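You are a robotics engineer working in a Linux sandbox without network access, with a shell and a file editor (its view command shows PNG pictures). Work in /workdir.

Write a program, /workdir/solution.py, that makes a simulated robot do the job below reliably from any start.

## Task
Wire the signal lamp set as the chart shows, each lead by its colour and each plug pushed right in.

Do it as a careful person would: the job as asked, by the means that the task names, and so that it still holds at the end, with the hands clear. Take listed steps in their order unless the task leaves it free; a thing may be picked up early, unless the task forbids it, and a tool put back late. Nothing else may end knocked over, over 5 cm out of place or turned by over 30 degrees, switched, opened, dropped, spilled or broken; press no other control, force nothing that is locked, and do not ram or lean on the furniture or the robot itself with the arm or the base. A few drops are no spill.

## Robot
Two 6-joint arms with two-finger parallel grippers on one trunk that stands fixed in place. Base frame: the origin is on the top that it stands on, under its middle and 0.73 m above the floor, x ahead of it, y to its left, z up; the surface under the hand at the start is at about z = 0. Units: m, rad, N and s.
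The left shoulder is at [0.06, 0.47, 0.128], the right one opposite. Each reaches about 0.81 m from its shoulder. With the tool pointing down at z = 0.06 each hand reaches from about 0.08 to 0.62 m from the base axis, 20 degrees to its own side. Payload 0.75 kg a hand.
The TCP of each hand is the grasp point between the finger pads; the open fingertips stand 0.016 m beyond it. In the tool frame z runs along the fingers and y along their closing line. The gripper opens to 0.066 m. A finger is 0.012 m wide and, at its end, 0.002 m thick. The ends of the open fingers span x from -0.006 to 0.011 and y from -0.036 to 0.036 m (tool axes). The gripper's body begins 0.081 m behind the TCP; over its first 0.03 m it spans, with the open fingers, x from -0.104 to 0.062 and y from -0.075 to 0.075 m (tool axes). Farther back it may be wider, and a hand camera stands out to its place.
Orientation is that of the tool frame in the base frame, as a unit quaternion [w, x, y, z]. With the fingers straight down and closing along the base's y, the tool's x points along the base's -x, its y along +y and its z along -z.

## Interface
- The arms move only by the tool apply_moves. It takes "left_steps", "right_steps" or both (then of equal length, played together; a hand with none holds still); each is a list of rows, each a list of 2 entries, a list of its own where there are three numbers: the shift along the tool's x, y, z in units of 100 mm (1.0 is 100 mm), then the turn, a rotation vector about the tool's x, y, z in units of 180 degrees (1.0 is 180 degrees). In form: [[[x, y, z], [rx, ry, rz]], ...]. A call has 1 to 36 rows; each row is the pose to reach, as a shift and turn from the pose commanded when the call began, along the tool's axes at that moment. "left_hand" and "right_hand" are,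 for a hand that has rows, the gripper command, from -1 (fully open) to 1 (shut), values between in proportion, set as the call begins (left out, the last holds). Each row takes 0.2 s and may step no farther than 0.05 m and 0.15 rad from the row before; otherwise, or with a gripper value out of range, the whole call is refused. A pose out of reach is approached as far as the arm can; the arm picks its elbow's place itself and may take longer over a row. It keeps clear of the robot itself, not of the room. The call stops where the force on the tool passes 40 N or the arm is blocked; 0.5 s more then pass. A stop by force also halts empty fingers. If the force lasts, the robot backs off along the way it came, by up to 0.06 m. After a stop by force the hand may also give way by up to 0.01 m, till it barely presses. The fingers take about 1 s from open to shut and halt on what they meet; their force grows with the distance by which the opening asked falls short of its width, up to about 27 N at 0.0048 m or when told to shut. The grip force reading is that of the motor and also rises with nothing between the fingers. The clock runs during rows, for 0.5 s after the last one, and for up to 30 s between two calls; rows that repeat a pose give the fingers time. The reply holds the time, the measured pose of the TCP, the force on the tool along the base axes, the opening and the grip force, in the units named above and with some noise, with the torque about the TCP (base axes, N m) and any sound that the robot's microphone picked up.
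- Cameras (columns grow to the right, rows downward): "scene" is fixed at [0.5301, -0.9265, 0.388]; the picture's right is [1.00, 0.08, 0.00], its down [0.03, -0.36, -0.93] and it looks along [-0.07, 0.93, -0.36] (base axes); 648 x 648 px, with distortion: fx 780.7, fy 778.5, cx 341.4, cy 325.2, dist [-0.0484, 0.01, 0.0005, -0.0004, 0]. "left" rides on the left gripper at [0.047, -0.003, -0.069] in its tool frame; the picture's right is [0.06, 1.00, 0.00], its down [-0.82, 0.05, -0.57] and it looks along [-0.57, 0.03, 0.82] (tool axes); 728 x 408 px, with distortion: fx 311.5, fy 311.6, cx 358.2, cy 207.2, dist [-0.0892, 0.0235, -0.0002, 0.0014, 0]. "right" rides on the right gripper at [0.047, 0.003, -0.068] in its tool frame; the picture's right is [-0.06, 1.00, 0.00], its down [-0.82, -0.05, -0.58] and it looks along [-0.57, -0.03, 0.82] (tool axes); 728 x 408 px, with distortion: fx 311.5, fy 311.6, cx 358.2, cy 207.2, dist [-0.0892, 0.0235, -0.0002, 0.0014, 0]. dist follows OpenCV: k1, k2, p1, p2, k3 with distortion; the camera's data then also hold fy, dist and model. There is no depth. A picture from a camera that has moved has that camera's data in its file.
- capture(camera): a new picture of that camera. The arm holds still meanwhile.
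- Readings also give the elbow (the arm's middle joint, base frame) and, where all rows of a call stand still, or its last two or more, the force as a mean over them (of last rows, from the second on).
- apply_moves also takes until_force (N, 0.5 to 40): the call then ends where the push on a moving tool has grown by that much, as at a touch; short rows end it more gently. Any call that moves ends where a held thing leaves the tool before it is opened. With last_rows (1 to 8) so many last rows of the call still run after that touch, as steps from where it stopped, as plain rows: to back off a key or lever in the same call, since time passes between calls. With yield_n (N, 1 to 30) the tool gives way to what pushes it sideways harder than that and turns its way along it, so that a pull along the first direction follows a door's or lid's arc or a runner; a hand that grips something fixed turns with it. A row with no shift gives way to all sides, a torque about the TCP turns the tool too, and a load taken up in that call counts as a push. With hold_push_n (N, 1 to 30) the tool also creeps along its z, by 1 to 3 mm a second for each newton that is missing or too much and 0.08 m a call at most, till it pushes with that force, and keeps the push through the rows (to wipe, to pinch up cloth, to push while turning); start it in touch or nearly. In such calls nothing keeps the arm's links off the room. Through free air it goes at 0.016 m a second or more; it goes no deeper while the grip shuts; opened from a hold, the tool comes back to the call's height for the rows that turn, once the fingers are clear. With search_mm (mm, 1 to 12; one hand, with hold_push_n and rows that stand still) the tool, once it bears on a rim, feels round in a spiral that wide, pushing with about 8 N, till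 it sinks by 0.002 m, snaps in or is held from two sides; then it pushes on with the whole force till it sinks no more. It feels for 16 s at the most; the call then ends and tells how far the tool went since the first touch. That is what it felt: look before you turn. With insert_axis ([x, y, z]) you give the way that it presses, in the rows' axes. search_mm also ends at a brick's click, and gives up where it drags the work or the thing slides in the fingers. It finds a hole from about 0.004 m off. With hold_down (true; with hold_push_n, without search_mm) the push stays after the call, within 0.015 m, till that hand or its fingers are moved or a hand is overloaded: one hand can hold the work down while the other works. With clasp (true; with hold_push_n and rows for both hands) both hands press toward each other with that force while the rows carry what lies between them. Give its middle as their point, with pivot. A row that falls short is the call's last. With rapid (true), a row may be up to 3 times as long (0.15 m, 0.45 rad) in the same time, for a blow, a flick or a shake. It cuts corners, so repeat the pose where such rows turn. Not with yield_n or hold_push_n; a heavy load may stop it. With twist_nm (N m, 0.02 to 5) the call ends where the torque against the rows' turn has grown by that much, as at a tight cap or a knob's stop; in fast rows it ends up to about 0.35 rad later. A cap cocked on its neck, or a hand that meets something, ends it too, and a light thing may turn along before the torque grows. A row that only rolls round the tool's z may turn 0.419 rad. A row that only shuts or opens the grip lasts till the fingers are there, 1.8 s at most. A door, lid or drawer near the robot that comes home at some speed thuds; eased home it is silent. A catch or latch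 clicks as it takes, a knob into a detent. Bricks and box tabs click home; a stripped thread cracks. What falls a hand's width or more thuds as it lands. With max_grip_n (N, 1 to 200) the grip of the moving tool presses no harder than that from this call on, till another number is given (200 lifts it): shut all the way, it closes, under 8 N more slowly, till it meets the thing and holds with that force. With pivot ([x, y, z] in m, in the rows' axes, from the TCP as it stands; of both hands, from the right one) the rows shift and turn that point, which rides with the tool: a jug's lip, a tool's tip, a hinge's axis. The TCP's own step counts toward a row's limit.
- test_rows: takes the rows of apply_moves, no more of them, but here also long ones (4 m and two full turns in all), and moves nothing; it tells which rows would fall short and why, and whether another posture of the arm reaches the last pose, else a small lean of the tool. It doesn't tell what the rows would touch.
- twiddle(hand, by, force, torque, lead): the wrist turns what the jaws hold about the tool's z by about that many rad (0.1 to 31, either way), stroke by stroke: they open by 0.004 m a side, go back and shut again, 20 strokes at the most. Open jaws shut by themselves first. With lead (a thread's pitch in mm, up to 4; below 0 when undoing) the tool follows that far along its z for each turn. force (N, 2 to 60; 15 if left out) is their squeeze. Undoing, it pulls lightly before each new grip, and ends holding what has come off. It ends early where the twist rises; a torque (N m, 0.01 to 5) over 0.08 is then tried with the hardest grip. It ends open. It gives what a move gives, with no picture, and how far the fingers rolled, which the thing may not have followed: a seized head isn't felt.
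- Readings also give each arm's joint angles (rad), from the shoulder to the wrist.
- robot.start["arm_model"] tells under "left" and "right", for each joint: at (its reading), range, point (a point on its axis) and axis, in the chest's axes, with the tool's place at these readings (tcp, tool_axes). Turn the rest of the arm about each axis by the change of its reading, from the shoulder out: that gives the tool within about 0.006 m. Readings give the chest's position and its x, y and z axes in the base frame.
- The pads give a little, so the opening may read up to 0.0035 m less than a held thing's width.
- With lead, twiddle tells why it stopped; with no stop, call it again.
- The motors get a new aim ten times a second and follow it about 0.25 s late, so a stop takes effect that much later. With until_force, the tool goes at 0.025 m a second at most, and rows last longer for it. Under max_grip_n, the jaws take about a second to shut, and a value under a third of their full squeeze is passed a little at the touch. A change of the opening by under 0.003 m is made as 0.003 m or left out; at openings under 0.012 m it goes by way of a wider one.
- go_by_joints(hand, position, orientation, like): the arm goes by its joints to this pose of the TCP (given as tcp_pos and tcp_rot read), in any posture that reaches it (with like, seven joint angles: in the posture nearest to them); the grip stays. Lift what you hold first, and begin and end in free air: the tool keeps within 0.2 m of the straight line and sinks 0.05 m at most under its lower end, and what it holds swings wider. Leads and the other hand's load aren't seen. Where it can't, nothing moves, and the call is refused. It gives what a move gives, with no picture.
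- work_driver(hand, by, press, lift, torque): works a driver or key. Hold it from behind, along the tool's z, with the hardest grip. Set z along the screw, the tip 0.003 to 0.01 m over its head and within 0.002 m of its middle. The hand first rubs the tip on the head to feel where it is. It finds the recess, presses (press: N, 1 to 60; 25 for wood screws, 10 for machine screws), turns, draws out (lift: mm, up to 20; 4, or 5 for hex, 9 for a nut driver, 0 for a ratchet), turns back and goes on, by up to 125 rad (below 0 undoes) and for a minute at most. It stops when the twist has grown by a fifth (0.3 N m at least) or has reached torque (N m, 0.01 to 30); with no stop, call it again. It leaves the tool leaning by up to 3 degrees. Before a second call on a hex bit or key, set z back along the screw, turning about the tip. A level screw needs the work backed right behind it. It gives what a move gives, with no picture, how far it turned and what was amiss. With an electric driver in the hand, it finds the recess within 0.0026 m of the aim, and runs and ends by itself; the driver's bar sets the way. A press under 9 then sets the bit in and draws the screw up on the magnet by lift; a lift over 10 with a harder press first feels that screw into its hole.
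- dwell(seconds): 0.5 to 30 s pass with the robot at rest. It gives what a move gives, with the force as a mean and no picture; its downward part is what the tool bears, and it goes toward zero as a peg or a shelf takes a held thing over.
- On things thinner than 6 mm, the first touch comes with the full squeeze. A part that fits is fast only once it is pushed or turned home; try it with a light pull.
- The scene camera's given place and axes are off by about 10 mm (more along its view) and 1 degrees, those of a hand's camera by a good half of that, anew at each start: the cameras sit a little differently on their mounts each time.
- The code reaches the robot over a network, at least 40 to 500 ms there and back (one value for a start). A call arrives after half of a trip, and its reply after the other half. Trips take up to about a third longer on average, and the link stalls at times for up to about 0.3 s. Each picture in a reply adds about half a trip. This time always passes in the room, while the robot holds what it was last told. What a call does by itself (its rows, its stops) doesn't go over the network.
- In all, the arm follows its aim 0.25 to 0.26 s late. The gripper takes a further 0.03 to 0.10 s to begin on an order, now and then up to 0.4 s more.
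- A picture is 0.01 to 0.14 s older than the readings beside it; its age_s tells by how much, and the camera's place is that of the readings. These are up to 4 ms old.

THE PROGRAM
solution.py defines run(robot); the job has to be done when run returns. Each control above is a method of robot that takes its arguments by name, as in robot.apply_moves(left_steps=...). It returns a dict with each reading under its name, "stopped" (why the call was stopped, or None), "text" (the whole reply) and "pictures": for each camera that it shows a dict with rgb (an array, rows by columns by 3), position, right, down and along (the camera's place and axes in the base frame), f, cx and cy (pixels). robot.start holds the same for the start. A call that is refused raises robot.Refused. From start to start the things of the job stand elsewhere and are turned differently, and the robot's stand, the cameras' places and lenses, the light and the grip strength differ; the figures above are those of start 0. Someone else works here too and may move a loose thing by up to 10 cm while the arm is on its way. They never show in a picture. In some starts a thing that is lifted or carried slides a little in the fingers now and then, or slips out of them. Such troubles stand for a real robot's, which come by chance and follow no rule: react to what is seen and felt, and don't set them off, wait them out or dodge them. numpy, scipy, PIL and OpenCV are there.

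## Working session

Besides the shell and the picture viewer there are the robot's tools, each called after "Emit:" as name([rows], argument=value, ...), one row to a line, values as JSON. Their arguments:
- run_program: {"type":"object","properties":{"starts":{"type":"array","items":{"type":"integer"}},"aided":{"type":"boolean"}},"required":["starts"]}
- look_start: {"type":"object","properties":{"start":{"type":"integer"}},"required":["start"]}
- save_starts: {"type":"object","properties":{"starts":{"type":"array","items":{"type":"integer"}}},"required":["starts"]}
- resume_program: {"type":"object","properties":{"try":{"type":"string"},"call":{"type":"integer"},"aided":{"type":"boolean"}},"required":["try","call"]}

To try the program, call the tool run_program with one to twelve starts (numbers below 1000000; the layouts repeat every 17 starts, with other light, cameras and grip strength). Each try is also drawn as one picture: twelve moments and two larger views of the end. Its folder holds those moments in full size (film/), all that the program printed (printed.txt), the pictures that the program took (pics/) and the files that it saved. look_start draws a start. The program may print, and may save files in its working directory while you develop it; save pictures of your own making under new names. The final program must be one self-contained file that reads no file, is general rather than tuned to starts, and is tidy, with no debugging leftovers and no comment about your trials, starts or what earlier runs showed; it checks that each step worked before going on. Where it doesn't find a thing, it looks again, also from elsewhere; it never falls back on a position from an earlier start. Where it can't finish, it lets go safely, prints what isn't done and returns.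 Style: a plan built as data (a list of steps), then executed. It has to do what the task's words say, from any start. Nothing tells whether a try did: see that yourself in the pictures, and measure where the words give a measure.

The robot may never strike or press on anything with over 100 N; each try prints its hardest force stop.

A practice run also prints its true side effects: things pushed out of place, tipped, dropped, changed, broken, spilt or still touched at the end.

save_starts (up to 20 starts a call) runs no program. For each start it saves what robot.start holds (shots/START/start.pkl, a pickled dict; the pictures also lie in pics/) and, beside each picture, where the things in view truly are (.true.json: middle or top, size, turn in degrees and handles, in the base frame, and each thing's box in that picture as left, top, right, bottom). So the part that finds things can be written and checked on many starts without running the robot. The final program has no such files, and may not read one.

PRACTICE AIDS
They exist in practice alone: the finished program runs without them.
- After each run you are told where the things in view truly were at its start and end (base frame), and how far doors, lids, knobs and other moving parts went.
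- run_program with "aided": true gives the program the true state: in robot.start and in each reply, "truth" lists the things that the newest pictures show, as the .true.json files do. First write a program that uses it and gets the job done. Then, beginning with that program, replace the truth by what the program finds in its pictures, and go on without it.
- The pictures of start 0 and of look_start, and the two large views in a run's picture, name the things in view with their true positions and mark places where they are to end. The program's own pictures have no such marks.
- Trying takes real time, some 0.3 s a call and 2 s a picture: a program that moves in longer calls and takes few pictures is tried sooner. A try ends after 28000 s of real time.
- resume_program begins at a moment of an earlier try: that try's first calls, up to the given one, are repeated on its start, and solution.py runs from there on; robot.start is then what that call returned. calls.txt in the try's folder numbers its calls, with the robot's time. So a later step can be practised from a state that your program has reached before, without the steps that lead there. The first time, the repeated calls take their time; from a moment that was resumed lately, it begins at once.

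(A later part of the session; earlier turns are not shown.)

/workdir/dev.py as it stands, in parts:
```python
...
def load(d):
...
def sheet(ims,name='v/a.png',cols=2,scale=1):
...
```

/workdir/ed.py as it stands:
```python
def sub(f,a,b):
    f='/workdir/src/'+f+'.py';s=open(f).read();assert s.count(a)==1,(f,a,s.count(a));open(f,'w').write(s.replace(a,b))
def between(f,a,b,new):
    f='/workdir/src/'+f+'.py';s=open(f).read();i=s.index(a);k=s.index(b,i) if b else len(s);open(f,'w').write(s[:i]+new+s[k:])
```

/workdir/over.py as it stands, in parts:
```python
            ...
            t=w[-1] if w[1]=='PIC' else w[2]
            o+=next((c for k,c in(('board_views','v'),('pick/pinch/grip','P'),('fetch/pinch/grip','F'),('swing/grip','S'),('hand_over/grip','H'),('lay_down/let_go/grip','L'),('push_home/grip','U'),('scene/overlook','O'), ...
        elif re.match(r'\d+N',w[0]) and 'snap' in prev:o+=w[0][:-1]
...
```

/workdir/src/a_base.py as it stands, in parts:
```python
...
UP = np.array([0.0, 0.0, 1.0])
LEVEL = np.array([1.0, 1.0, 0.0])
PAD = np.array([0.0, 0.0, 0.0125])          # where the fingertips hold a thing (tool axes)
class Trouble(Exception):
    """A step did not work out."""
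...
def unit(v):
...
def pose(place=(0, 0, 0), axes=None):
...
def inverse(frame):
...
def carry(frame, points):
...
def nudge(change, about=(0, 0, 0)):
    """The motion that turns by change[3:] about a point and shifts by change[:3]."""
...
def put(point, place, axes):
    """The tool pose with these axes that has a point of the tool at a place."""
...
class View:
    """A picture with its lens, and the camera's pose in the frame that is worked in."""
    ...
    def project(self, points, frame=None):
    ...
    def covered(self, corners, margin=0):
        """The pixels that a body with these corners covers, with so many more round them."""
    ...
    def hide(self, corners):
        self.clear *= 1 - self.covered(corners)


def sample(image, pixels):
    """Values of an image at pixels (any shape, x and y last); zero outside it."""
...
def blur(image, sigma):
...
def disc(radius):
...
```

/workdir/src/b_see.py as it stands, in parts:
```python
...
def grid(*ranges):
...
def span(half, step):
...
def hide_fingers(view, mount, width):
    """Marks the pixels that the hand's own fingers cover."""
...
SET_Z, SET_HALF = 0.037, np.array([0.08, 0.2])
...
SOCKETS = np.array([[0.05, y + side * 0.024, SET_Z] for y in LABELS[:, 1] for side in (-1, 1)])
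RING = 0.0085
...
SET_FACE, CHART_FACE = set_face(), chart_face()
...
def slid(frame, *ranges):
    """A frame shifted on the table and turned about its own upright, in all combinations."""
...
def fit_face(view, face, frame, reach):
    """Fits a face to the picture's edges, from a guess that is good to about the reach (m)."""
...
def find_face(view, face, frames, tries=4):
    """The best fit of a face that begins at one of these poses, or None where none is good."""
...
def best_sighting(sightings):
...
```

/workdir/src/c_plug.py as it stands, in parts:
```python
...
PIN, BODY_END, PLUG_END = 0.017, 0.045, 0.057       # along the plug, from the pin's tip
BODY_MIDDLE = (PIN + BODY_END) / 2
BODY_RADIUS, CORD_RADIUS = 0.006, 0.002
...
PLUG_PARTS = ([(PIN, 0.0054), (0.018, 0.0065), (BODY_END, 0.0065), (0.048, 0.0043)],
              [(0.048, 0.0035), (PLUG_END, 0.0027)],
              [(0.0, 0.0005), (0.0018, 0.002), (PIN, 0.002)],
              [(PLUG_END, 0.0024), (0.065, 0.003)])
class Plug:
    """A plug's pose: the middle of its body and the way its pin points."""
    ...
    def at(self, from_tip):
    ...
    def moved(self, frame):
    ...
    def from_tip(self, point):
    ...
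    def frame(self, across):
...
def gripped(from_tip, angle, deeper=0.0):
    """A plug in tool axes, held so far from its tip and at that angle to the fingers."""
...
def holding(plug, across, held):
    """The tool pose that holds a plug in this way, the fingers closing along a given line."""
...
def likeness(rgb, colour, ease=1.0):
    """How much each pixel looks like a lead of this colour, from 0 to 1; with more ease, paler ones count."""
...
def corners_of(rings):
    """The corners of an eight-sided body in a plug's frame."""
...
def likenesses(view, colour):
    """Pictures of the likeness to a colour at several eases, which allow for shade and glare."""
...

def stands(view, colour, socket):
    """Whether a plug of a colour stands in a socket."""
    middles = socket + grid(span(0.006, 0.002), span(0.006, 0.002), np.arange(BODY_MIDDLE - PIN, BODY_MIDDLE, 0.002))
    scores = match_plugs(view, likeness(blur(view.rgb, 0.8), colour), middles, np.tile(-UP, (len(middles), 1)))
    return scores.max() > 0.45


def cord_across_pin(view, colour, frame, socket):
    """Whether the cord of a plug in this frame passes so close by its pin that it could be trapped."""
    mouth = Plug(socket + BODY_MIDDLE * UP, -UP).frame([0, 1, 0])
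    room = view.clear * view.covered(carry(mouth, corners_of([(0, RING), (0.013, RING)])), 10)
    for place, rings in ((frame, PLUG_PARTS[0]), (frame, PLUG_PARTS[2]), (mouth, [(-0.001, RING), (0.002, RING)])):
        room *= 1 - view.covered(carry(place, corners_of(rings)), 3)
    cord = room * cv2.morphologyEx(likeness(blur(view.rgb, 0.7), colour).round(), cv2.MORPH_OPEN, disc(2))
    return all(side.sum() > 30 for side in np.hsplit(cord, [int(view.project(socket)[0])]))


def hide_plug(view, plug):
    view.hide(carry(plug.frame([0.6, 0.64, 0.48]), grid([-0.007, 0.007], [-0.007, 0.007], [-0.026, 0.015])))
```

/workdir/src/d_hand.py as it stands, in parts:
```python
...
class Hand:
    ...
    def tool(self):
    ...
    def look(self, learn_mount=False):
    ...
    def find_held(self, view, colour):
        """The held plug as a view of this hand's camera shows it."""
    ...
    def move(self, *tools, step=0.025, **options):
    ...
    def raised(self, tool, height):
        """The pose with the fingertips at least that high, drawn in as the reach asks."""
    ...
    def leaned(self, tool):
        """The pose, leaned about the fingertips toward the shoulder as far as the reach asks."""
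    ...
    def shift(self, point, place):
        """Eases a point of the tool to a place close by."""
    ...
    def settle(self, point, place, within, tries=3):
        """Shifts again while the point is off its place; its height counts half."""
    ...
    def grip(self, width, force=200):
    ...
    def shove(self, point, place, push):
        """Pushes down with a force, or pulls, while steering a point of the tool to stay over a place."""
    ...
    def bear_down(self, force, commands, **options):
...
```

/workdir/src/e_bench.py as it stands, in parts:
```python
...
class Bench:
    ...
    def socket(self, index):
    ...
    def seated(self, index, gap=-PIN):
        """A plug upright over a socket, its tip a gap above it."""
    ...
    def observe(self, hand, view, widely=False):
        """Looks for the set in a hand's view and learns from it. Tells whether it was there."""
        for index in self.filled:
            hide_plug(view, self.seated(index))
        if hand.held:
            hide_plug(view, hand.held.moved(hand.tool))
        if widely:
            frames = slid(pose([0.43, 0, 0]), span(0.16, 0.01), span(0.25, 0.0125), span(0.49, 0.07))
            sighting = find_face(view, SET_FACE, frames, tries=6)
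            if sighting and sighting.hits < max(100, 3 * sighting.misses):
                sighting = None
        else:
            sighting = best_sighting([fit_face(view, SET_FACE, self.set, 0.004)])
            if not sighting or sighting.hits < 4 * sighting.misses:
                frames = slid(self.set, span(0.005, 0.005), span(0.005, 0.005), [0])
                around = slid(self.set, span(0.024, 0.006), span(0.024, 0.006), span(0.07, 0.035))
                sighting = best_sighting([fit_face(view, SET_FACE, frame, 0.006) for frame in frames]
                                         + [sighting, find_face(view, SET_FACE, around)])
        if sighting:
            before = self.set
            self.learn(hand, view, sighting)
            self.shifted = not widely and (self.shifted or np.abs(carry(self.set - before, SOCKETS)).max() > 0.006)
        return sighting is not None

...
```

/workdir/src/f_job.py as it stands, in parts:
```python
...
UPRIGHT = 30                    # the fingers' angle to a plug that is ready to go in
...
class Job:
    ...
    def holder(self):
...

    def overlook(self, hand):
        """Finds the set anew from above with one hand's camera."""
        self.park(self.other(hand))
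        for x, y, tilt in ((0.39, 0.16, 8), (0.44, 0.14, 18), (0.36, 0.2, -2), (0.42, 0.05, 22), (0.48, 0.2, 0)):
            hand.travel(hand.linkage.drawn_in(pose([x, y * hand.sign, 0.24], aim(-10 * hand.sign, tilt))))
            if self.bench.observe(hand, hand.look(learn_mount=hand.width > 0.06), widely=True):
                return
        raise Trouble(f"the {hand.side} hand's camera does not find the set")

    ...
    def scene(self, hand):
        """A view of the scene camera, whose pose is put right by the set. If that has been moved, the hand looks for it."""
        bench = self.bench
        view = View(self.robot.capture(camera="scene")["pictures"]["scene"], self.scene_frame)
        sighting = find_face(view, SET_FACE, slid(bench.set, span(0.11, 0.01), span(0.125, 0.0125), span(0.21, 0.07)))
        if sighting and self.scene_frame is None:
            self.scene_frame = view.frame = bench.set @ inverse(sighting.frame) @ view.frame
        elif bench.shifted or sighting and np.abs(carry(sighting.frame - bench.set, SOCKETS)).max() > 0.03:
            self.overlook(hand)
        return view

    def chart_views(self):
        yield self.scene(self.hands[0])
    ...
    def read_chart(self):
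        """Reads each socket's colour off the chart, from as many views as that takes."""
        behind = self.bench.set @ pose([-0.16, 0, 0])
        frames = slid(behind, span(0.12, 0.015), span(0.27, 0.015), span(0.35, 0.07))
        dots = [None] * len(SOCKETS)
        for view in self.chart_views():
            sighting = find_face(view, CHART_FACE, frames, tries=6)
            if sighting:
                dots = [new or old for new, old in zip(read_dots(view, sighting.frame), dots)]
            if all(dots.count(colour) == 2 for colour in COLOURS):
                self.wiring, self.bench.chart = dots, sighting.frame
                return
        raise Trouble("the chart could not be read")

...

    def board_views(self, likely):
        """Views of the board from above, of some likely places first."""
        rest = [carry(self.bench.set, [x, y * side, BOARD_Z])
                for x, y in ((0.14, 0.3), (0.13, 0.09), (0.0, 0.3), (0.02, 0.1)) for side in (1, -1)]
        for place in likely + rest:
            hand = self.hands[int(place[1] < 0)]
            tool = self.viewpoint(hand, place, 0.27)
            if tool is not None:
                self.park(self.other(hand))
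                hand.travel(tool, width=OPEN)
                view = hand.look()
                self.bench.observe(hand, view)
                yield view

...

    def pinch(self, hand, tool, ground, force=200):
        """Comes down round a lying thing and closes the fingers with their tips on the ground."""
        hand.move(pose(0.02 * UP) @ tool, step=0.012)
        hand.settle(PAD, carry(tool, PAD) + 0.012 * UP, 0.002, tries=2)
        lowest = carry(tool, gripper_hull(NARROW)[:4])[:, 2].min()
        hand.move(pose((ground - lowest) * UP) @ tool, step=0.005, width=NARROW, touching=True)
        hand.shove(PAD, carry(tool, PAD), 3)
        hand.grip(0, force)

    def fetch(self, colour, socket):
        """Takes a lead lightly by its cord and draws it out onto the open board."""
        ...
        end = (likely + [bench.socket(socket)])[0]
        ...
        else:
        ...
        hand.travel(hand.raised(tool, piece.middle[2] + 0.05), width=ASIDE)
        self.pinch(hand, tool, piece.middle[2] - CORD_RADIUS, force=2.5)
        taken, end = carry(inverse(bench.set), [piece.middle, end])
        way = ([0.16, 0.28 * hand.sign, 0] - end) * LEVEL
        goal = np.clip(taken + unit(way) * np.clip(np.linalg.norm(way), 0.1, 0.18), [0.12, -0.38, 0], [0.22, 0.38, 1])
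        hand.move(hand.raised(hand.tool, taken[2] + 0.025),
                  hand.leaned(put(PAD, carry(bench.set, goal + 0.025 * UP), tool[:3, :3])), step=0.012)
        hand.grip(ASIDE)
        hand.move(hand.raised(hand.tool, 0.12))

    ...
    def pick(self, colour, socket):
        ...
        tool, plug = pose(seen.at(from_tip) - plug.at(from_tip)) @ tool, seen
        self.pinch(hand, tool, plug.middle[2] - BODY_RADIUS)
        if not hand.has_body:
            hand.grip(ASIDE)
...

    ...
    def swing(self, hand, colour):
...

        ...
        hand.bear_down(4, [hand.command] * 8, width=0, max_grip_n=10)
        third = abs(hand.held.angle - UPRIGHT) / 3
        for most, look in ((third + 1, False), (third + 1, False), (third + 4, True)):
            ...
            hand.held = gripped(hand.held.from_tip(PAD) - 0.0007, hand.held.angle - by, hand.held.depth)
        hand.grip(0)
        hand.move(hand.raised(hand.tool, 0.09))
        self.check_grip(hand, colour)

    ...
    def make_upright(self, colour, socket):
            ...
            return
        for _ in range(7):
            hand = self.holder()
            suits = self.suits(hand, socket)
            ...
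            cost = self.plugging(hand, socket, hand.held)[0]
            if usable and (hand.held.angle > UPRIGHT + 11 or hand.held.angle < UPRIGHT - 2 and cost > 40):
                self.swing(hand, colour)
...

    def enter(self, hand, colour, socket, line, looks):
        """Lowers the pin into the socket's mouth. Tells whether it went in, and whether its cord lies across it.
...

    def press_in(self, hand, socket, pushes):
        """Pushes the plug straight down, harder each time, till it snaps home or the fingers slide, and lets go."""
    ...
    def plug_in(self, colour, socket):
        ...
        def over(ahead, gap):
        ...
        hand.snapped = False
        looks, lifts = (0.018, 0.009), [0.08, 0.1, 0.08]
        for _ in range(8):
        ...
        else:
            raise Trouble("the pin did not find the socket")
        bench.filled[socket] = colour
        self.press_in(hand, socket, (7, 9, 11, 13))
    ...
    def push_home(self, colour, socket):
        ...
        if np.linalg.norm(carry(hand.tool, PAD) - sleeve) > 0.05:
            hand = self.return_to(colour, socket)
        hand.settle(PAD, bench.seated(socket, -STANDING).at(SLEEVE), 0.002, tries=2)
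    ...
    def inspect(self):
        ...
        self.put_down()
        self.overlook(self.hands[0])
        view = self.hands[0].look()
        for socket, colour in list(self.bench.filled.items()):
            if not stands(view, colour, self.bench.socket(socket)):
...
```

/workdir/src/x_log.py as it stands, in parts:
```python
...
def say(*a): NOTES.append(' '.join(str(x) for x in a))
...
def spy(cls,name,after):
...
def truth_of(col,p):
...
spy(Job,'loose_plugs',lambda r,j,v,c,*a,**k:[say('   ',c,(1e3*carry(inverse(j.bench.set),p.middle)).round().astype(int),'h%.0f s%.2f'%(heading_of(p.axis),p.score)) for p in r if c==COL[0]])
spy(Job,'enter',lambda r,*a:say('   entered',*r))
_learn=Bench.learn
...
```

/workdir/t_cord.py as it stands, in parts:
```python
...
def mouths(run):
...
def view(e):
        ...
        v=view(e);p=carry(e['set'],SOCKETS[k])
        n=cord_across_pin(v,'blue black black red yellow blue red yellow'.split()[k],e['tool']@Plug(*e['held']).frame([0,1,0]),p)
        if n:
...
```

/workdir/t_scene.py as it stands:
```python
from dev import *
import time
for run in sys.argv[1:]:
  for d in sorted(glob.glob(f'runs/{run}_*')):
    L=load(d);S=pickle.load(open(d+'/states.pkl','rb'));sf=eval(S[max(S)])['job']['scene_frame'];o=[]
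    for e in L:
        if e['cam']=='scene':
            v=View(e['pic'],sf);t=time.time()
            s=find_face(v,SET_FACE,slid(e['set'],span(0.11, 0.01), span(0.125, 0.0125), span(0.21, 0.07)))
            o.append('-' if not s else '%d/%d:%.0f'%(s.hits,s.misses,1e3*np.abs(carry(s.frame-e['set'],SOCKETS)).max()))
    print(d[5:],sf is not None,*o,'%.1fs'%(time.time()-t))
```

View /workdir/v/a.png

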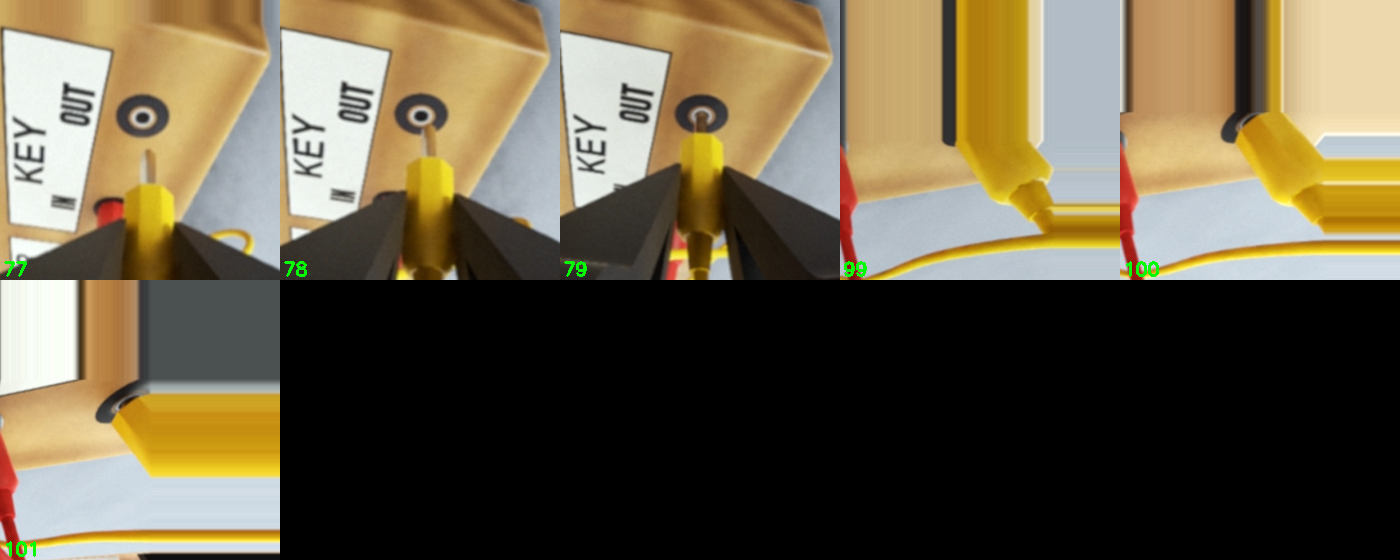

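```bash
cd /workdir && cat > t1.py <<'E'
from ed import *
between('c_plug','def stands(','def hide_plug','''def stands(view, colour, socket):
    """Whether a plug may stand in a socket: its colour is not plainly missing there."""
    side = unit(np.cross(socket - view.frame[:3, 3], UP))
    probes = grid(span(0.004, 0.001), np.arange(0.006, 0.028, 0.002))
    pixels = view.project(socket + (probes[:, :1] + span(0.004, 0.002)[:, None, None]) * side + probes[:, 1:] * UP)
    return sample(view.clear * (1 - likeness(blur(view.rgb, 0.7), colour, 1.15)), pixels).mean(axis=1).min() < 0.7


def cord_across_pin(view, colour, frame, socket):
    """Whether the cord of a plug in this frame passes so close by its pin that it could be trapped."""
    ring = carry(Plug(socket + BODY_MIDDLE * UP, -UP).frame([0, 1, 0]), corners_of([(-0.001, RING), (0.002, RING)]))
    body, pin, near = (carry(frame, corners_of(rings)) for rings in (*PLUG_PARTS[::2], [(0.004, RING), (PIN, RING)]))
    room = view.clear * view.covered(near, 10)
    for corners in (body, pin, ring):
        room *= 1 - view.covered(corners, 3)
    cord = cv2.morphologyEx(likeness(blur(view.rgb, 0.7), colour).round(), cv2.MORPH_OPEN, disc(2))
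    return all(side.sum() > 30 for side in np.hsplit(room * cord, [int(view.project(pin)[:, 0].mean())]))


''')
E
python t1.py; cat > t1.py <<'E'
from t_cord import *
W='blue black black red yellow blue red yellow'.split();ims=[];C={}
for run in ('026','027'):
    for name,k,e,b in mouths(run):
        f=[cord_across_pin(view(x),W[k],x['tool']@Plug(*e['held']).frame([0,1,0]),carry(e['set'],SOCKETS[k])) for x in (b,e)];C[tuple(f)]=C.get(tuple(f),0)+1
        if f[0]!=f[1]:
            for x,g in zip((b,e),f):
                im=cv2.getRectSubPix(x['pic']['rgb'],(160,140),tuple(map(float,view(x).project(carry(x['tool'],Plug(*e['held']).at(.012))))));cv2.putText(im,name+' %d'%g,(3,135),0,.5,(0,255,0),2);ims.append(im)
print(C);sheet(ims,cols=8)
E
python t1.py; cat > t_stands.py <<'E'
from dev import *
import re,dev
exec(re.search(r'def stands.*?\n\n\n',open('src/c_plug.py').read(),re.S)[0].replace(' < 0.7',''))
W='blue black black red yellow blue red yellow'.split();R={}
for d in sorted(glob.glob('runs/027_*')):
    L=load(d)
    for i,e in enumerate(L[:125]):
        if e['tag'].split('/')[-1] in('inspect','return_to','overlook','board_views') and i>9:
            v=View(e['pic'],e['tool']@e['mount']);hide_fingers(v,e['mount'],e['width'])
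            for k in range(8):
                p=carry(e['set'],SOCKETS[k])
                if sample(v.clear,v.project(p+grid([0],[0],[0,.015,.03]))).min()<.5 or np.linalg.norm(p-v.frame[:3,3])>.33: continue
                R.setdefault((W[k],k in e['filled']),[]).append(stands(v,W[k],p))
for k in sorted(R): print(k,len(R[k]),np.percentile(R[k],[0,5,50,95,99,100]).round(2))
E
python t_stands.py
```

```text
{(False, True): 5, (False, False): 142, (True, True): 24, (True, False): 5}
('black', False) 11 [0.32 0.53 0.85 0.93 0.98 1.  ]
('black', True) 30 [0.   0.   0.   0.33 0.37 0.39]
('blue', False) 23 [0.21 0.37 1.   1.   1.   1.  ]
('blue', True) 32 [0.   0.   0.   0.29 0.46 0.5 ]
('red', False) 6 [0.   0.   0.11 0.94 0.99 1.  ]
('red', True) 52 [0.   0.   0.   0.07 0.18 0.19]
('yellow', False) 21 [0.2  0.48 1.   1.   1.   1.  ]
('yellow', True) 39 [0.   0.   0.   0.38 0.71 0.77]
```

View /workdir/v/a.png

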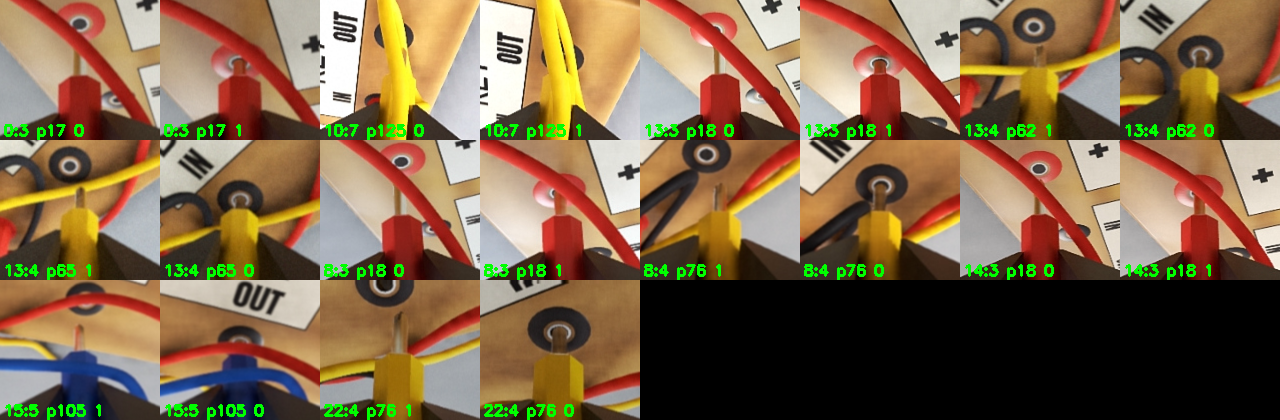

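```bash
cd /workdir && cat > t1.py <<'E'
from t_cord import *
import re
src=re.search(r'def cord_across_pin.*?\n\n\n',open('src/c_plug.py').read(),re.S)[0]
exec(src[:src.index('    cord = cv2')]+'''    thick=cv2.distanceTransform((likeness(blur(view.rgb, 0.7), colour)>.5).astype('u1'),cv2.DIST_L2,0)*room*carry(inverse(view.frame)@frame,[0,0,BODY_MIDDLE-PIN])[2]/view.focal[0]*1e3
    return [side.max() for side in np.hsplit(thick, [int(view.project(pin)[:, 0].mean())])]
''')
W='blue black black red yellow blue red yellow'.split();ims=[];C={}
for run in ('026','027'):
    for name,k,e,b in mouths(run):
        x=b;f=cord_across_pin(view(x),W[k],x['tool']@Plug(*e['held']).frame([0,1,0]),carry(e['set'],SOCKETS[k]))
        if min(f)>.8:
            im=cv2.getRectSubPix(x['pic']['rgb'],(150,130),tuple(map(float,view(x).project(carry(x['tool'],Plug(*e['held']).at(.012))))));cv2.putText(im,name.split()[0]+' %.1f %.1f'%tuple(f),(3,125),0,.5,(0,255,0),2);ims.append((min(f),im))
sheet([i for _,i in sorted(ims,key=lambda a:a[0])],cols=9)
E
python t1.py
```

```text
(no output)
```

View /workdir/v/a.png

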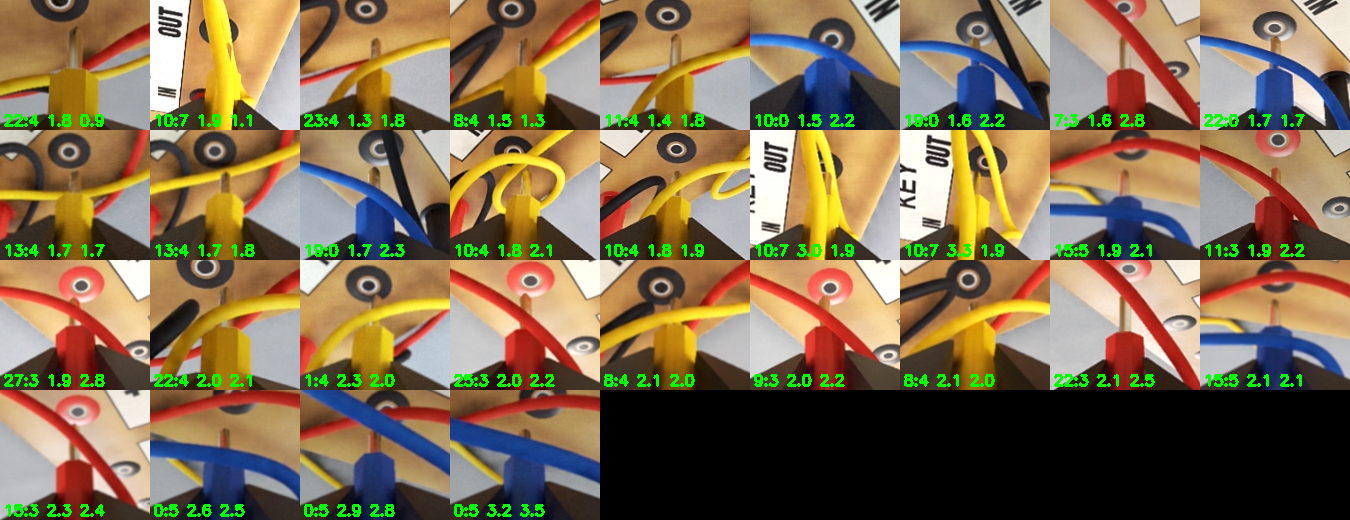

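```bash
cd /workdir && cat > t1.py <<'E'
from ed import *
between('c_plug','def cord_across_pin(','def hide_plug','''def cord_across_pin(view, colour, frame):
    """Whether the cord of a plug in this frame hangs across the front of its pin, where it could be trapped."""
    cord = cv2.morphologyEx(likeness(blur(view.rgb, 0.7), colour).round(), cv2.MORPH_OPEN, disc(2))
    cord *= view.clear * (1 - view.covered(carry(frame, corners_of(PLUG_PARTS[0])), 2))
    probes = grid([0], span(0.005, 0.0005), BODY_MIDDLE - np.arange(-0.003, PIN, 0.0005))
    return np.sum(sample(cord, view.project(carry(frame, probes))).reshape(21, -1), axis=1).min()


''')
E
python t1.py; cat > t1.py <<'E'
from t_cord import *
W='blue black black red yellow blue red yellow'.split();ims=[];C={}
for run in ('026','027'):
    for name,k,e,b in mouths(run):
        f=[cord_across_pin(view(x),W[k],x['tool']@Plug(*e['held']).frame([0,1,0])) for x in (b,e)];x=b
        if max(f)>.3:
            im=cv2.getRectSubPix(x['pic']['rgb'],(150,130),tuple(map(float,view(x).project(carry(x['tool'],Plug(*e['held']).at(.012))))));cv2.putText(im,name.split()[0]+' %.0f %.0f'%tuple(f),(3,125),0,.5,(0,255,0),2);ims.append((f[0],im))
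sheet([i for _,i in sorted(ims,key=lambda a:a[0])],cols=10)
E
python t1.py
```

```text
(no output)
```

View /workdir/v/a.png

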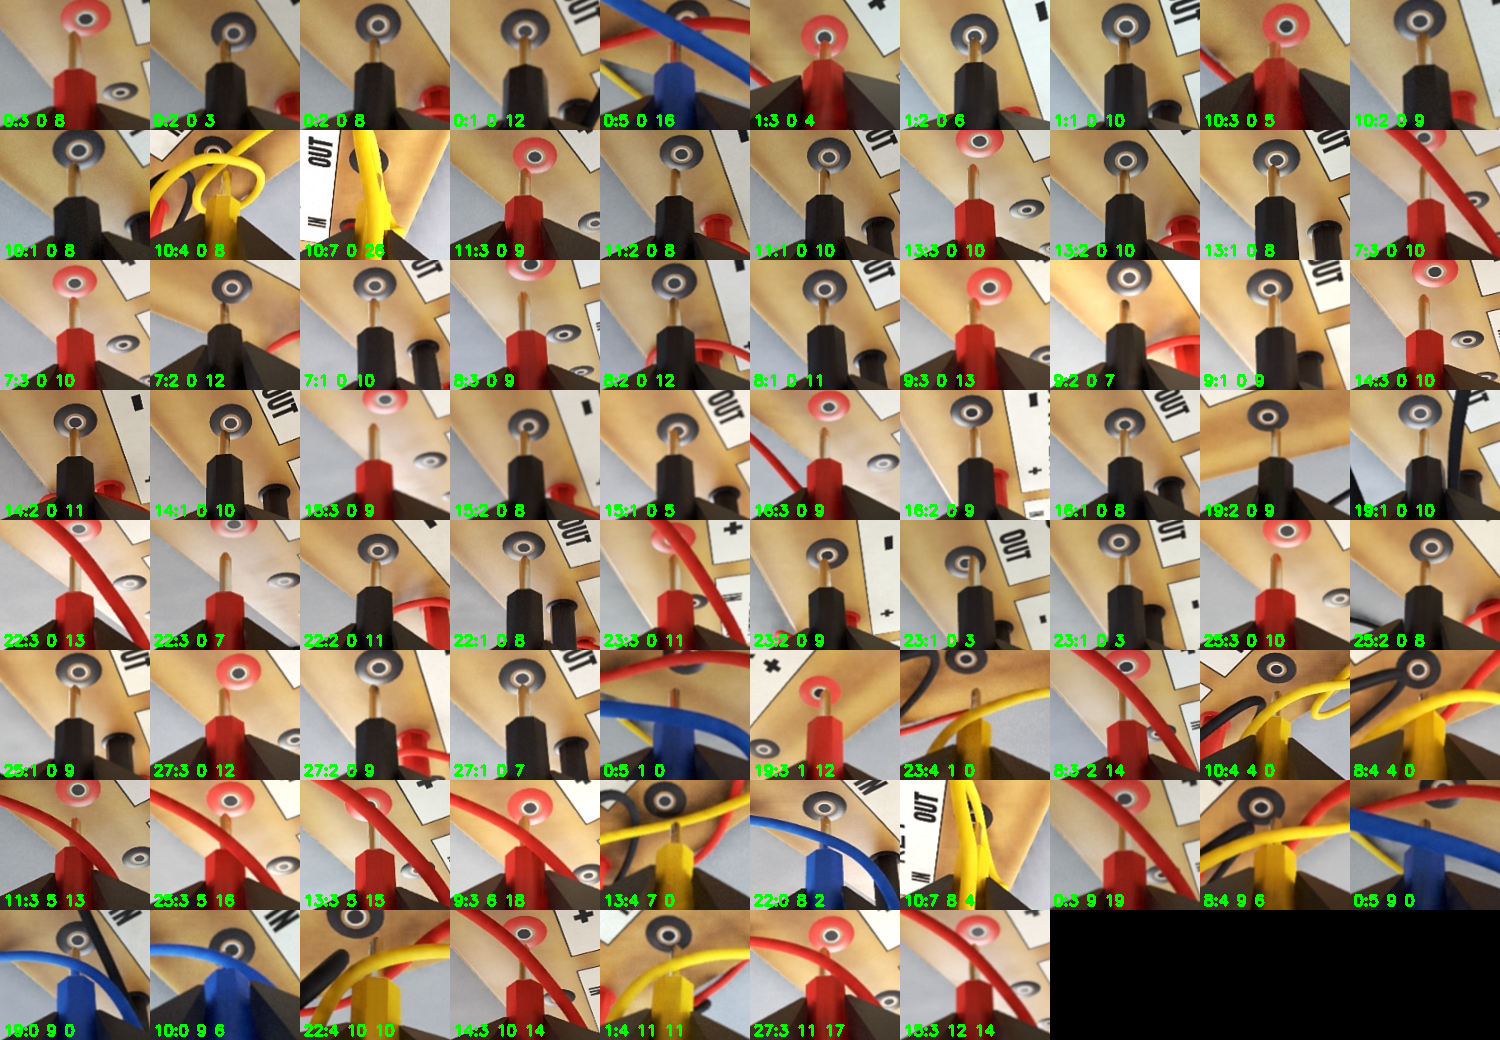

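```bash
cd /workdir && cat > t1.py <<'E'
from ed import *
between('c_plug','def cord_across_pin(','def hide_plug','''def cord_across_pin(view, colour, frame, socket):
    """Whether the cord of a plug in this frame hangs across the front of its pin, where it could be trapped."""
    ring = carry(Plug(socket + BODY_MIDDLE * UP, -UP).frame([0, 1, 0]), corners_of([(-0.001, RING), (0.002, RING)]))
    body, pin, near = (carry(frame, corners_of(rings)) for rings in (*PLUG_PARTS[::2], [(0.004, RING), (PIN, RING)]))
    cord = cv2.morphologyEx(likeness(blur(view.rgb, 0.7), colour).round(), cv2.MORPH_OPEN, disc(2))
    cord *= view.clear * (1 - view.covered(body, 2))
    beside = cord * view.covered(near, 10) * (1 - view.covered(pin, 3)) * (1 - view.covered(ring, 3))
    sides = np.hsplit(beside, [int(view.project(pin)[:, 0].mean())])
    return np.sum(cord * view.covered(pin)), min(side.sum() for side in sides)


''')
E
python t1.py; cat > t1.py <<'E'
from t_cord import *
W='blue black black red yellow blue red yellow'.split();o=[]
for run in ('026','027'):
    for name,k,e,b in mouths(run):
        f=[cord_across_pin(view(x),W[k],x['tool']@Plug(*e['held']).frame([0,1,0]),carry(e['set'],SOCKETS[k])) for x in (b,e)]
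        if max(f[0][1],f[1][1])>20:o.append((k,name+' %d,%d>%d,%d'%(*f[0],*f[1])))
print(' | '.join(x for _,x in sorted(o)))
E
python t1.py
```

```text
10:0 p138 160,141>138,75 | 19:0 p89 154,229>12,152 | 19:0 p91 78,182>2,115 | 22:0 p102 134,235>46,161 | 0:3 p17 250,0>435,220 | 11:3 p18 159,223>187,118 | 13:3 p18 155,0>287,290 | 14:3 p18 243,8>316,98 | 15:3 p19 223,128>306,107 | 22:3 p27 70,43>249,155 | 25:3 p19 202,267>283,149 | 27:3 p19 226,285>178,91 | 7:3 p19 35,33>261,41 | 8:3 p18 130,0>325,143 | 9:3 p17 186,281>211,107 | 10:4 p74 134,131>69,72 | 10:4 p77 90,315>158,337 | 11:4 p59 8,35>0,34 | 13:4 p62 1,175>0,0 | 13:4 p65 26,228>0,24 | 1:4 p55 191,332>182,106 | 22:4 p73 255,456>239,124 | 22:4 p76 0,132>0,0 | 23:4 p67 76,104>5,97 | 8:4 p59 110,279>0,115 | 8:4 p76 0,89>0,0 | 8:4 p79 157,314>99,156 | 0:5 p115 28,295>0,156 | 0:5 p118 150,443>0,270 | 0:5 p121 19,91>204,144 | 15:5 p103 0,119>0,71 | 15:5 p105 0,103>0,36 | 10:7 p125 196,38>215,157 | 10:7 p128 122,70>105,195 | 10:7 p130 36,300>33,210
```

```bash
cd /workdir && cat > t1.py <<'E'
from ed import *
sub('c_plug','return np.sum(cord * view.covered(pin)), min(side.sum() for side in sides)','return np.sum(cord * view.covered(pin)) > 5 and min(side.sum() for side in sides) > 25')
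sub('c_plug','''    return sample(view.clear * (1 - likeness(blur(view.rgb, 0.7), colour, 1.15)), pixels).mean(axis=1).min() < 0.7''','''    unlike = view.clear * (1 - np.max(likenesses(view, colour)[:3], axis=0))
    return sample(unlike, pixels).mean(axis=1).min() < 0.75''')
sub('a_base','self.clear *= 1 - self.covered(corners)','self.clear = self.clear * (1 - self.covered(corners))')
between('e_bench','''        for index in self.filled:
            hide_plug(view''','''        if sighting:
            before''','''        bare = copy(view)
        for index in self.filled:
            hide_plug(bare, self.seated(index))
        if hand.held:
            hide_plug(bare, hand.held.moved(hand.tool))
        if widely:
            frames = slid(pose([0.43, 0, 0]), span(0.16, 0.01), span(0.25, 0.0125), span(0.49, 0.07))
            sighting = find_face(bare, SET_FACE, frames, tries=6)
            if sighting and sighting.hits < max(100, 3 * sighting.misses):
                sighting = None
        else:
            sighting = best_sighting([fit_face(bare, SET_FACE, self.set, 0.004)])
            if not sighting or sighting.hits < 4 * sighting.misses:
                frames = slid(self.set, span(0.005, 0.005), span(0.005, 0.005), [0])
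                around = slid(self.set, span(0.024, 0.006), span(0.024, 0.006), span(0.07, 0.035))
                sighting = best_sighting([fit_face(bare, SET_FACE, frame, 0.006) for frame in frames]
                                         + [sighting, find_face(bare, SET_FACE, around)])
''')
between('f_job','''        third = abs(''','''        hand.grip(0)
        hand.move(hand.raised(hand.tool, 0.09))''','''        way, third = np.sign(hand.held.angle - UPRIGHT), abs(hand.held.angle - UPRIGHT) / 3 + 2
        for last in (False, False, True):
            if last:
                hand.held = hand.find_held(hand.look(), colour)
                third = np.clip(way * (hand.held.angle - UPRIGHT), 0, third + 2)
            first = hand.command
            hand.bear_down(5, [nudge([0, 0, 0, *first[:3, 1] * angle], carry(first, PAD)) @ first
                               for angle in np.linspace(0, np.radians(way * third), 7)[1:]])
            hand.held = gripped(hand.held.from_tip(PAD) - 0.0007, hand.held.angle - way * third, hand.held.depth)
''')
sub('f_job','''        for _ in range(7):
            hand = self.holder()''','''        for attempt in range(7):
            hand = self.holder()''')
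sub('f_job','hand.held.angle > UPRIGHT + 11 or','hand.held.angle > UPRIGHT + 11 + attempt or')
between('f_job','    def enter(','    def press_in','''    def slant(self, hand, socket):
        """The way from a socket along which a hand comes in, so that no joint has to turn back against its friction."""
        inward = unit((hand.linkage.shoulder - self.bench.socket(socket)) * LEVEL)
        return UP + 0.35 * inward + 0.35 * hand.sign * np.cross(inward, UP)

    def hover(self, hand, colour, socket, line, heights):
        """Comes down toward the socket, looking at each height. Tells whether the cord hangs across the pin."""
        bench, slant = self.bench, self.slant(hand, socket)
        for height in heights:
            hand.move(pose(height * slant) @ holding(bench.seated(socket, 0.002), line, hand.held), step=0.01)
            view = hand.look()
            hand.held = hand.find_held(view, colour)
            if not bench.observe(hand, view) or bench.shifted:
                raise Trouble("the set is not where it was")
        return cord_across_pin(view, colour, hand.tool @ hand.held.frame([0, 1, 0]), bench.socket(socket))

    def enter(self, hand, colour, socket):
        """Lowers the pin into the socket's mouth. Tells whether it went in."""
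        tip, mouth = hand.held.at(0), self.bench.socket(socket)
        hand.shift(tip, mouth + 0.002 * UP + 0.004 * self.slant(hand, socket))
        hand.settle(tip, mouth + 0.002 * UP, 0.0012, tries=2)
        if np.linalg.norm(carry(hand.tool, tip) - mouth) > 0.009:
            raise Trouble("the way to the socket is blocked")
        for push in (2, 2, 4, 6):
            if carry(hand.tool, tip)[2] > SET_Z - 0.0035:
                hand.shove(tip, mouth, push)
        view = hand.look()
        seen = carry(hand.tool, hand.find_held(view, colour).at(0))
        self.bench.observe(hand, view)
        return carry(hand.tool, tip)[2] < SET_Z - 0.0025 and np.linalg.norm((seen - mouth) * LEVEL) < 0.005

    def draw_out(self, hand, socket):
        """Lifts the pin straight off the socket's mouth. Tells whether it came free."""
        tip, mouth = hand.held.at(0), self.bench.socket(socket)
        for pull in (2, 3, 5, 7):
            if carry(hand.tool, tip)[2] < SET_Z - 0.001:
                hand.shove(tip, mouth, -pull)
        if carry(hand.tool, tip)[2] < SET_Z - 0.002:
            return False
        hand.shift(tip, mouth + 0.012 * UP)
        return True

''')
between('f_job','''        looks, lifts = (0.018''','''        else:
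            raise Trouble("the pin did not''','''        heights, lifts = (0.018, 0.009), [0.08, 0.1, 0.08]
        for _ in range(9):
            if self.hover(hand, colour, socket, line, heights) and lifts:
                hand.move(over(0, lifts[0]), over(-0.02, lifts.pop(0)), over(-0.02, 0.025), step=0.015)
                heights = (0.018, 0.009)
            elif not self.enter(hand, colour, socket) and self.draw_out(hand, socket):
                heights = (0.009,)
            else:
                break
''')
sub('f_job','''        self.overlook(self.hands[0])
        view = self.hands[0].look()
''','''        view = next(self.board_views([carry(self.bench.set, SOCKETS.mean(axis=0))]))
''')
sub('f_job','''        hand.move(hand.raised(hand.tool, taken[2] + 0.025),
                  hand.leaned(put(PAD, carry(bench.set, goal + 0.025 * UP), tool[:3, :3])), step=0.012)
''','''        if hand.width > 0.001:
            hand.move(hand.raised(hand.tool, taken[2] + 0.025),
                      hand.leaned(put(PAD, carry(bench.set, goal + 0.025 * UP), tool[:3, :3])), step=0.012)
''')
sub('x_log',"spy(Job,'enter',lambda r,*a:say('   entered',*r))","spy(Job,'enter',lambda r,*a:say('   entered',r))\nspy(Job,'hover',lambda r,j,h,c,*a:say('   corded',r,truth_of(c,h.held.moved(h.tool))))")
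E
python t1.py; sed -i "s/        elif w\[0\]=='entered':.*/        elif w[0]=='entered':o+='E' if w[1]=='True' else 'e'\n        elif w[0]=='corded':o+='c'*(w[1]=='True')/" over.py; sed -i "s/' < 0.7'/' < 0.75'/" t_stands.py; python t_stands.py; grep -h "fetch/pinch/grip" runs/02[4-7]*/notes.txt | awk '{print $(NF-1),$NF}' | tr '\n' ';'; python notes.py 027:25 174 200 | cut -c1-170; for s in 16 19 25; do python notes.py 027:$s 0 180 | grep -B8 "scene/overlook" | grep face | cut -c1-170; done
```

```text
('black', False) 11 [0.32 0.55 0.89 0.97 0.99 1.  ]
('black', True) 30 [0.   0.   0.   0.37 0.41 0.42]
('blue', False) 23 [0.21 0.37 1.   1.   1.   1.  ]
('blue', True) 32 [0.   0.   0.   0.25 0.43 0.47]
('red', False) 6 [0.   0.   0.07 0.92 0.98 1.  ]
('red', True) 52 [0.   0.   0.   0.05 0.15 0.18]
('yellow', False) 21 [0.2  0.48 0.99 1.   1.   1.  ]
('yellow', True) 39 [0.   0.   0.   0.3  0.63 0.7 ]
0.0018 26;0.0196 2;0.0236 2;0.0143 1;0.0116 2;0.0168 2;0.0178 4;0.0077 2;0.0053 4;0.0213 2;0.0 0;
174 r park/travel 18 [414 -426 217] F5,0,1 w 20 0
== 174 push_home black 2
== 174 pick black 1
175 PIC 46 scene seek/scene | black [110 90 16] h90 s0.78
176 l board_views/travel 17 [489 102 188] F-6,5,-3 w 66 0
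177 PIC 47 left seek/board_views | face 164/8 [-1.1 -0.4 -4.] | black [111 93 14] h89 s0.64
178 l board_views/travel 13 [547 263 206] F-8,3,-3 w 66 0
179 PIC 48 left seek/board_views | black [107 93 16] h90 s0.90
180 l board_views/travel 13 [485 103 194] F-5,6,-2 w 66 0
181 PIC 49 left fetch/board_views | face 159/7 [0.9 -0.6 -1.2]
182 l park/travel 17 [423 423 218] F5,-1,0 w 66 0
183 r fetch/travel 27 [544 -61 58] F-2,-2,2 w 32 0
184 r fetch/pinch 5 [543 -64 34] F2,2,2 w 32 0
185 r settle/shift 7 [544 -64 26] F-9,-5,1 w 32 0 | off [0.7 0.3 0.8]
186 r fetch/pinch 5 [543 -65 17] F1,1,2 w 23 0
187 r pinch/shove 3 [543 -65 16] F-7,-4,4 w 23 1 | 3N [0.1 -1.1 2.3]
188 r pinch/grip 1 [545 -65 16] F-2,-2,4 w 12 2
189 r choose_plug/fetch 19 [529 -242 39] F6,2,-2 w 2 17
190 r fetch/grip 1 [528 -243 39] F-3,-2,-1 w 32 0
191 r choose_plug/fetch 6 [529 -245 120] F1,0,-3 w 32 0
192 PIC 50 scene seek/scene | black [146 -80 16] h58 s0.69
193 r board_views/travel 25 [481 -132 201] F-7,-6,-3 w 66 0
194 PIC 51 right seek/board_views | black [147 -80 16] h37 s0.88 | pick right 0.04 q [30. 41. 67. 23. 39. 153.] lean -8
195 r pick/travel 35 [529 -146 74] F1,1,2 w 32 0
196 PIC 52 right work_through/pick
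197 r pick/pinch 6 [536 -128 39] F-5,-2,1 w 32 0
198 r settle/shift 7 [538 -130 32] F-6,-3,0 w 32 0 | off [-0.1 -0.1 -0.]
199 r pick/pinch 5 [538 -130 21] F0,-0,7 w 23 0
200 r pinch/shove 3 [538 -130 21] F5,3,3 w 23 0 | 3N [0.9 0.6 1.7]
48 PIC 16  | held 35.7@31 d0.1 s1.00 | face 82/5 [-1.1 1.7 -1.4] | grip True err [-0. -1.9 2.8] tilt 5/6 z0.075 tip [110.5 -242.5 49.4]
51 PIC 18 right scene/overlook | face 279/6 [-0.8 0.1 1.7]
113 PIC 32  | held 41.6@28 d1.9 s1.00 | face 83/4 [-0.1 0.8 0.6] | grip True err [-0.5 -1. 0.3] tilt 15/15 z0.103 tip [151.1 -42.7 75.8]
116 PIC 34 left scene/overlook | face 270/2 [-0.7 -0. 0.]
165 PIC 43  | held 36.5@29 d0.5 s1.00 | face 43/3 [-1.5 -2.4 -2.] | grip True err [-1.1 2.7 2.4] tilt 11/12 z0.074 tip [138.7 245.1 48.4]
168 PIC 45 left scene/overlook | face 254/0 [0.2 0.9 2.5]
152 PIC 40  | held 39.8@27 d-2.7 s0.98 | face 90/8 [2.2 -1.3 -1.] | grip True err [0.1 -1.3 1.] tilt 19/19 z0.108 tip [153.1 -39.6 82.1]
155 PIC 42 right scene/overlook | face 220/10 [-0.4 -0. -0.8]
```

```bash
cd /workdir && python t_scene.py 027 | tr ' ' '\n' | awk -F: '/start/{printf "\n%s ",$0} $2>22{printf "%s ",$0} $0=="-"{printf "- "}'
```

```text
027_start14 - - 
027_start15 - - - 
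027_start16 203/85:94 - - - 
027_start19 197/91:98 158/130:92 - - 
027_start22 
027_start23 
027_start25 - - - - 
027_start27 - - - - - - 196/92:121 
```

```bash
cd /workdir && cat > t1.py <<'E'
from ed import *
sub('f_job','''        sighting = find_face(view, SET_FACE, slid(bench.set, span(0.11, 0.01), span(0.125, 0.0125), span(0.21, 0.07)))
''','''        near = slid(bench.set, span(0.01, 0.005), span(0.01, 0.005), [0])
        far = slid(bench.set, span(0.11, 0.01), span(0.125, 0.0125), span(0.21, 0.07))
        sighting = best_sighting([find_face(view, SET_FACE, frames) for frames in (near, far)])
''')
sub('f_job','''        hand.shove(PAD, carry(tool, PAD), 3)
        hand.grip(0, force)
''','''        hand.shove(PAD, carry(tool, PAD), 3)
''')
sub('f_job','''    def pinch(self, hand, tool, ground, force=200):
        """Comes down round a lying thing and closes the fingers with their tips on the ground."""''','''    def straddle(self, hand, tool, ground):
        """Comes down round a lying thing till the fingertips are on the ground."""''')
sub('f_job','''        self.pinch(hand, tool, piece.middle[2] - CORD_RADIUS, force=2.5)
''','''        self.straddle(hand, tool, piece.middle[2] - CORD_RADIUS)
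        hand.grip(0.008)
        hand.grip(0, force=2.5)
''')
sub('f_job','''        self.pinch(hand, tool, plug.middle[2] - BODY_RADIUS)
''','''        self.straddle(hand, tool, plug.middle[2] - BODY_RADIUS)
        hand.grip(0)
''')
E
python t1.py; sed -i "s#'pick/pinch/grip','P'#'pick/grip','P'#; s#'fetch/pinch/grip','F'#'fetch/straddle/shove','F'#" over.py
sed -i 's/s=find_face(v,SET_FACE,slid(e\[.set.\],span(0.11, 0.01), span(0.125, 0.0125), span(0.21, 0.07)))/s=best_sighting([find_face(v,SET_FACE,slid(e["set"],*r)) for r in ((span(0.11, 0.01), span(0.125, 0.0125), span(0.21, 0.07)),(span(.01,.005),span(.01,.005),[0]))])/' t_scene.py;  python t_scene.py 027 | tr ' ' '\n' | awk -F: '/start/{printf "\n%s ",$0} $2>22{printf "%s ",$0} $0=="-"{printf "- "}'; python build.py
```

```text
027_start14 - - 
027_start15 - - - 
027_start16 203/85:94 - - - 
027_start19 197/91:98 - 
027_start22 
027_start23 
027_start25 - - - - 
027_start27 - - - 196/92:121 
```

```bash
cd /workdir && cat > t1.py <<'E'
from ed import *
between('f_job','''        near = slid(bench.set, span(0.01''','''        return view

    def chart_views''','''        here = find_face(view, SET_FACE, slid(bench.set, span(0.01, 0.005), span(0.01, 0.005), [0]))
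        best = find_face(view, SET_FACE, slid(bench.set, span(0.11, 0.01), span(0.125, 0.0125), span(0.21, 0.07)))
        if best and self.scene_frame is None:
            self.scene_frame = view.frame = bench.set @ inverse(best.frame) @ view.frame
        elif best and best.hits > (here.hits + 30 if here else 0):
            bench.shifted |= np.abs(carry(best.frame - bench.set, SOCKETS)).max() > 0.03
        if bench.shifted:
            self.overlook(hand)
''')
E
python t1.py; python build.py
```

```text
(no output)
```

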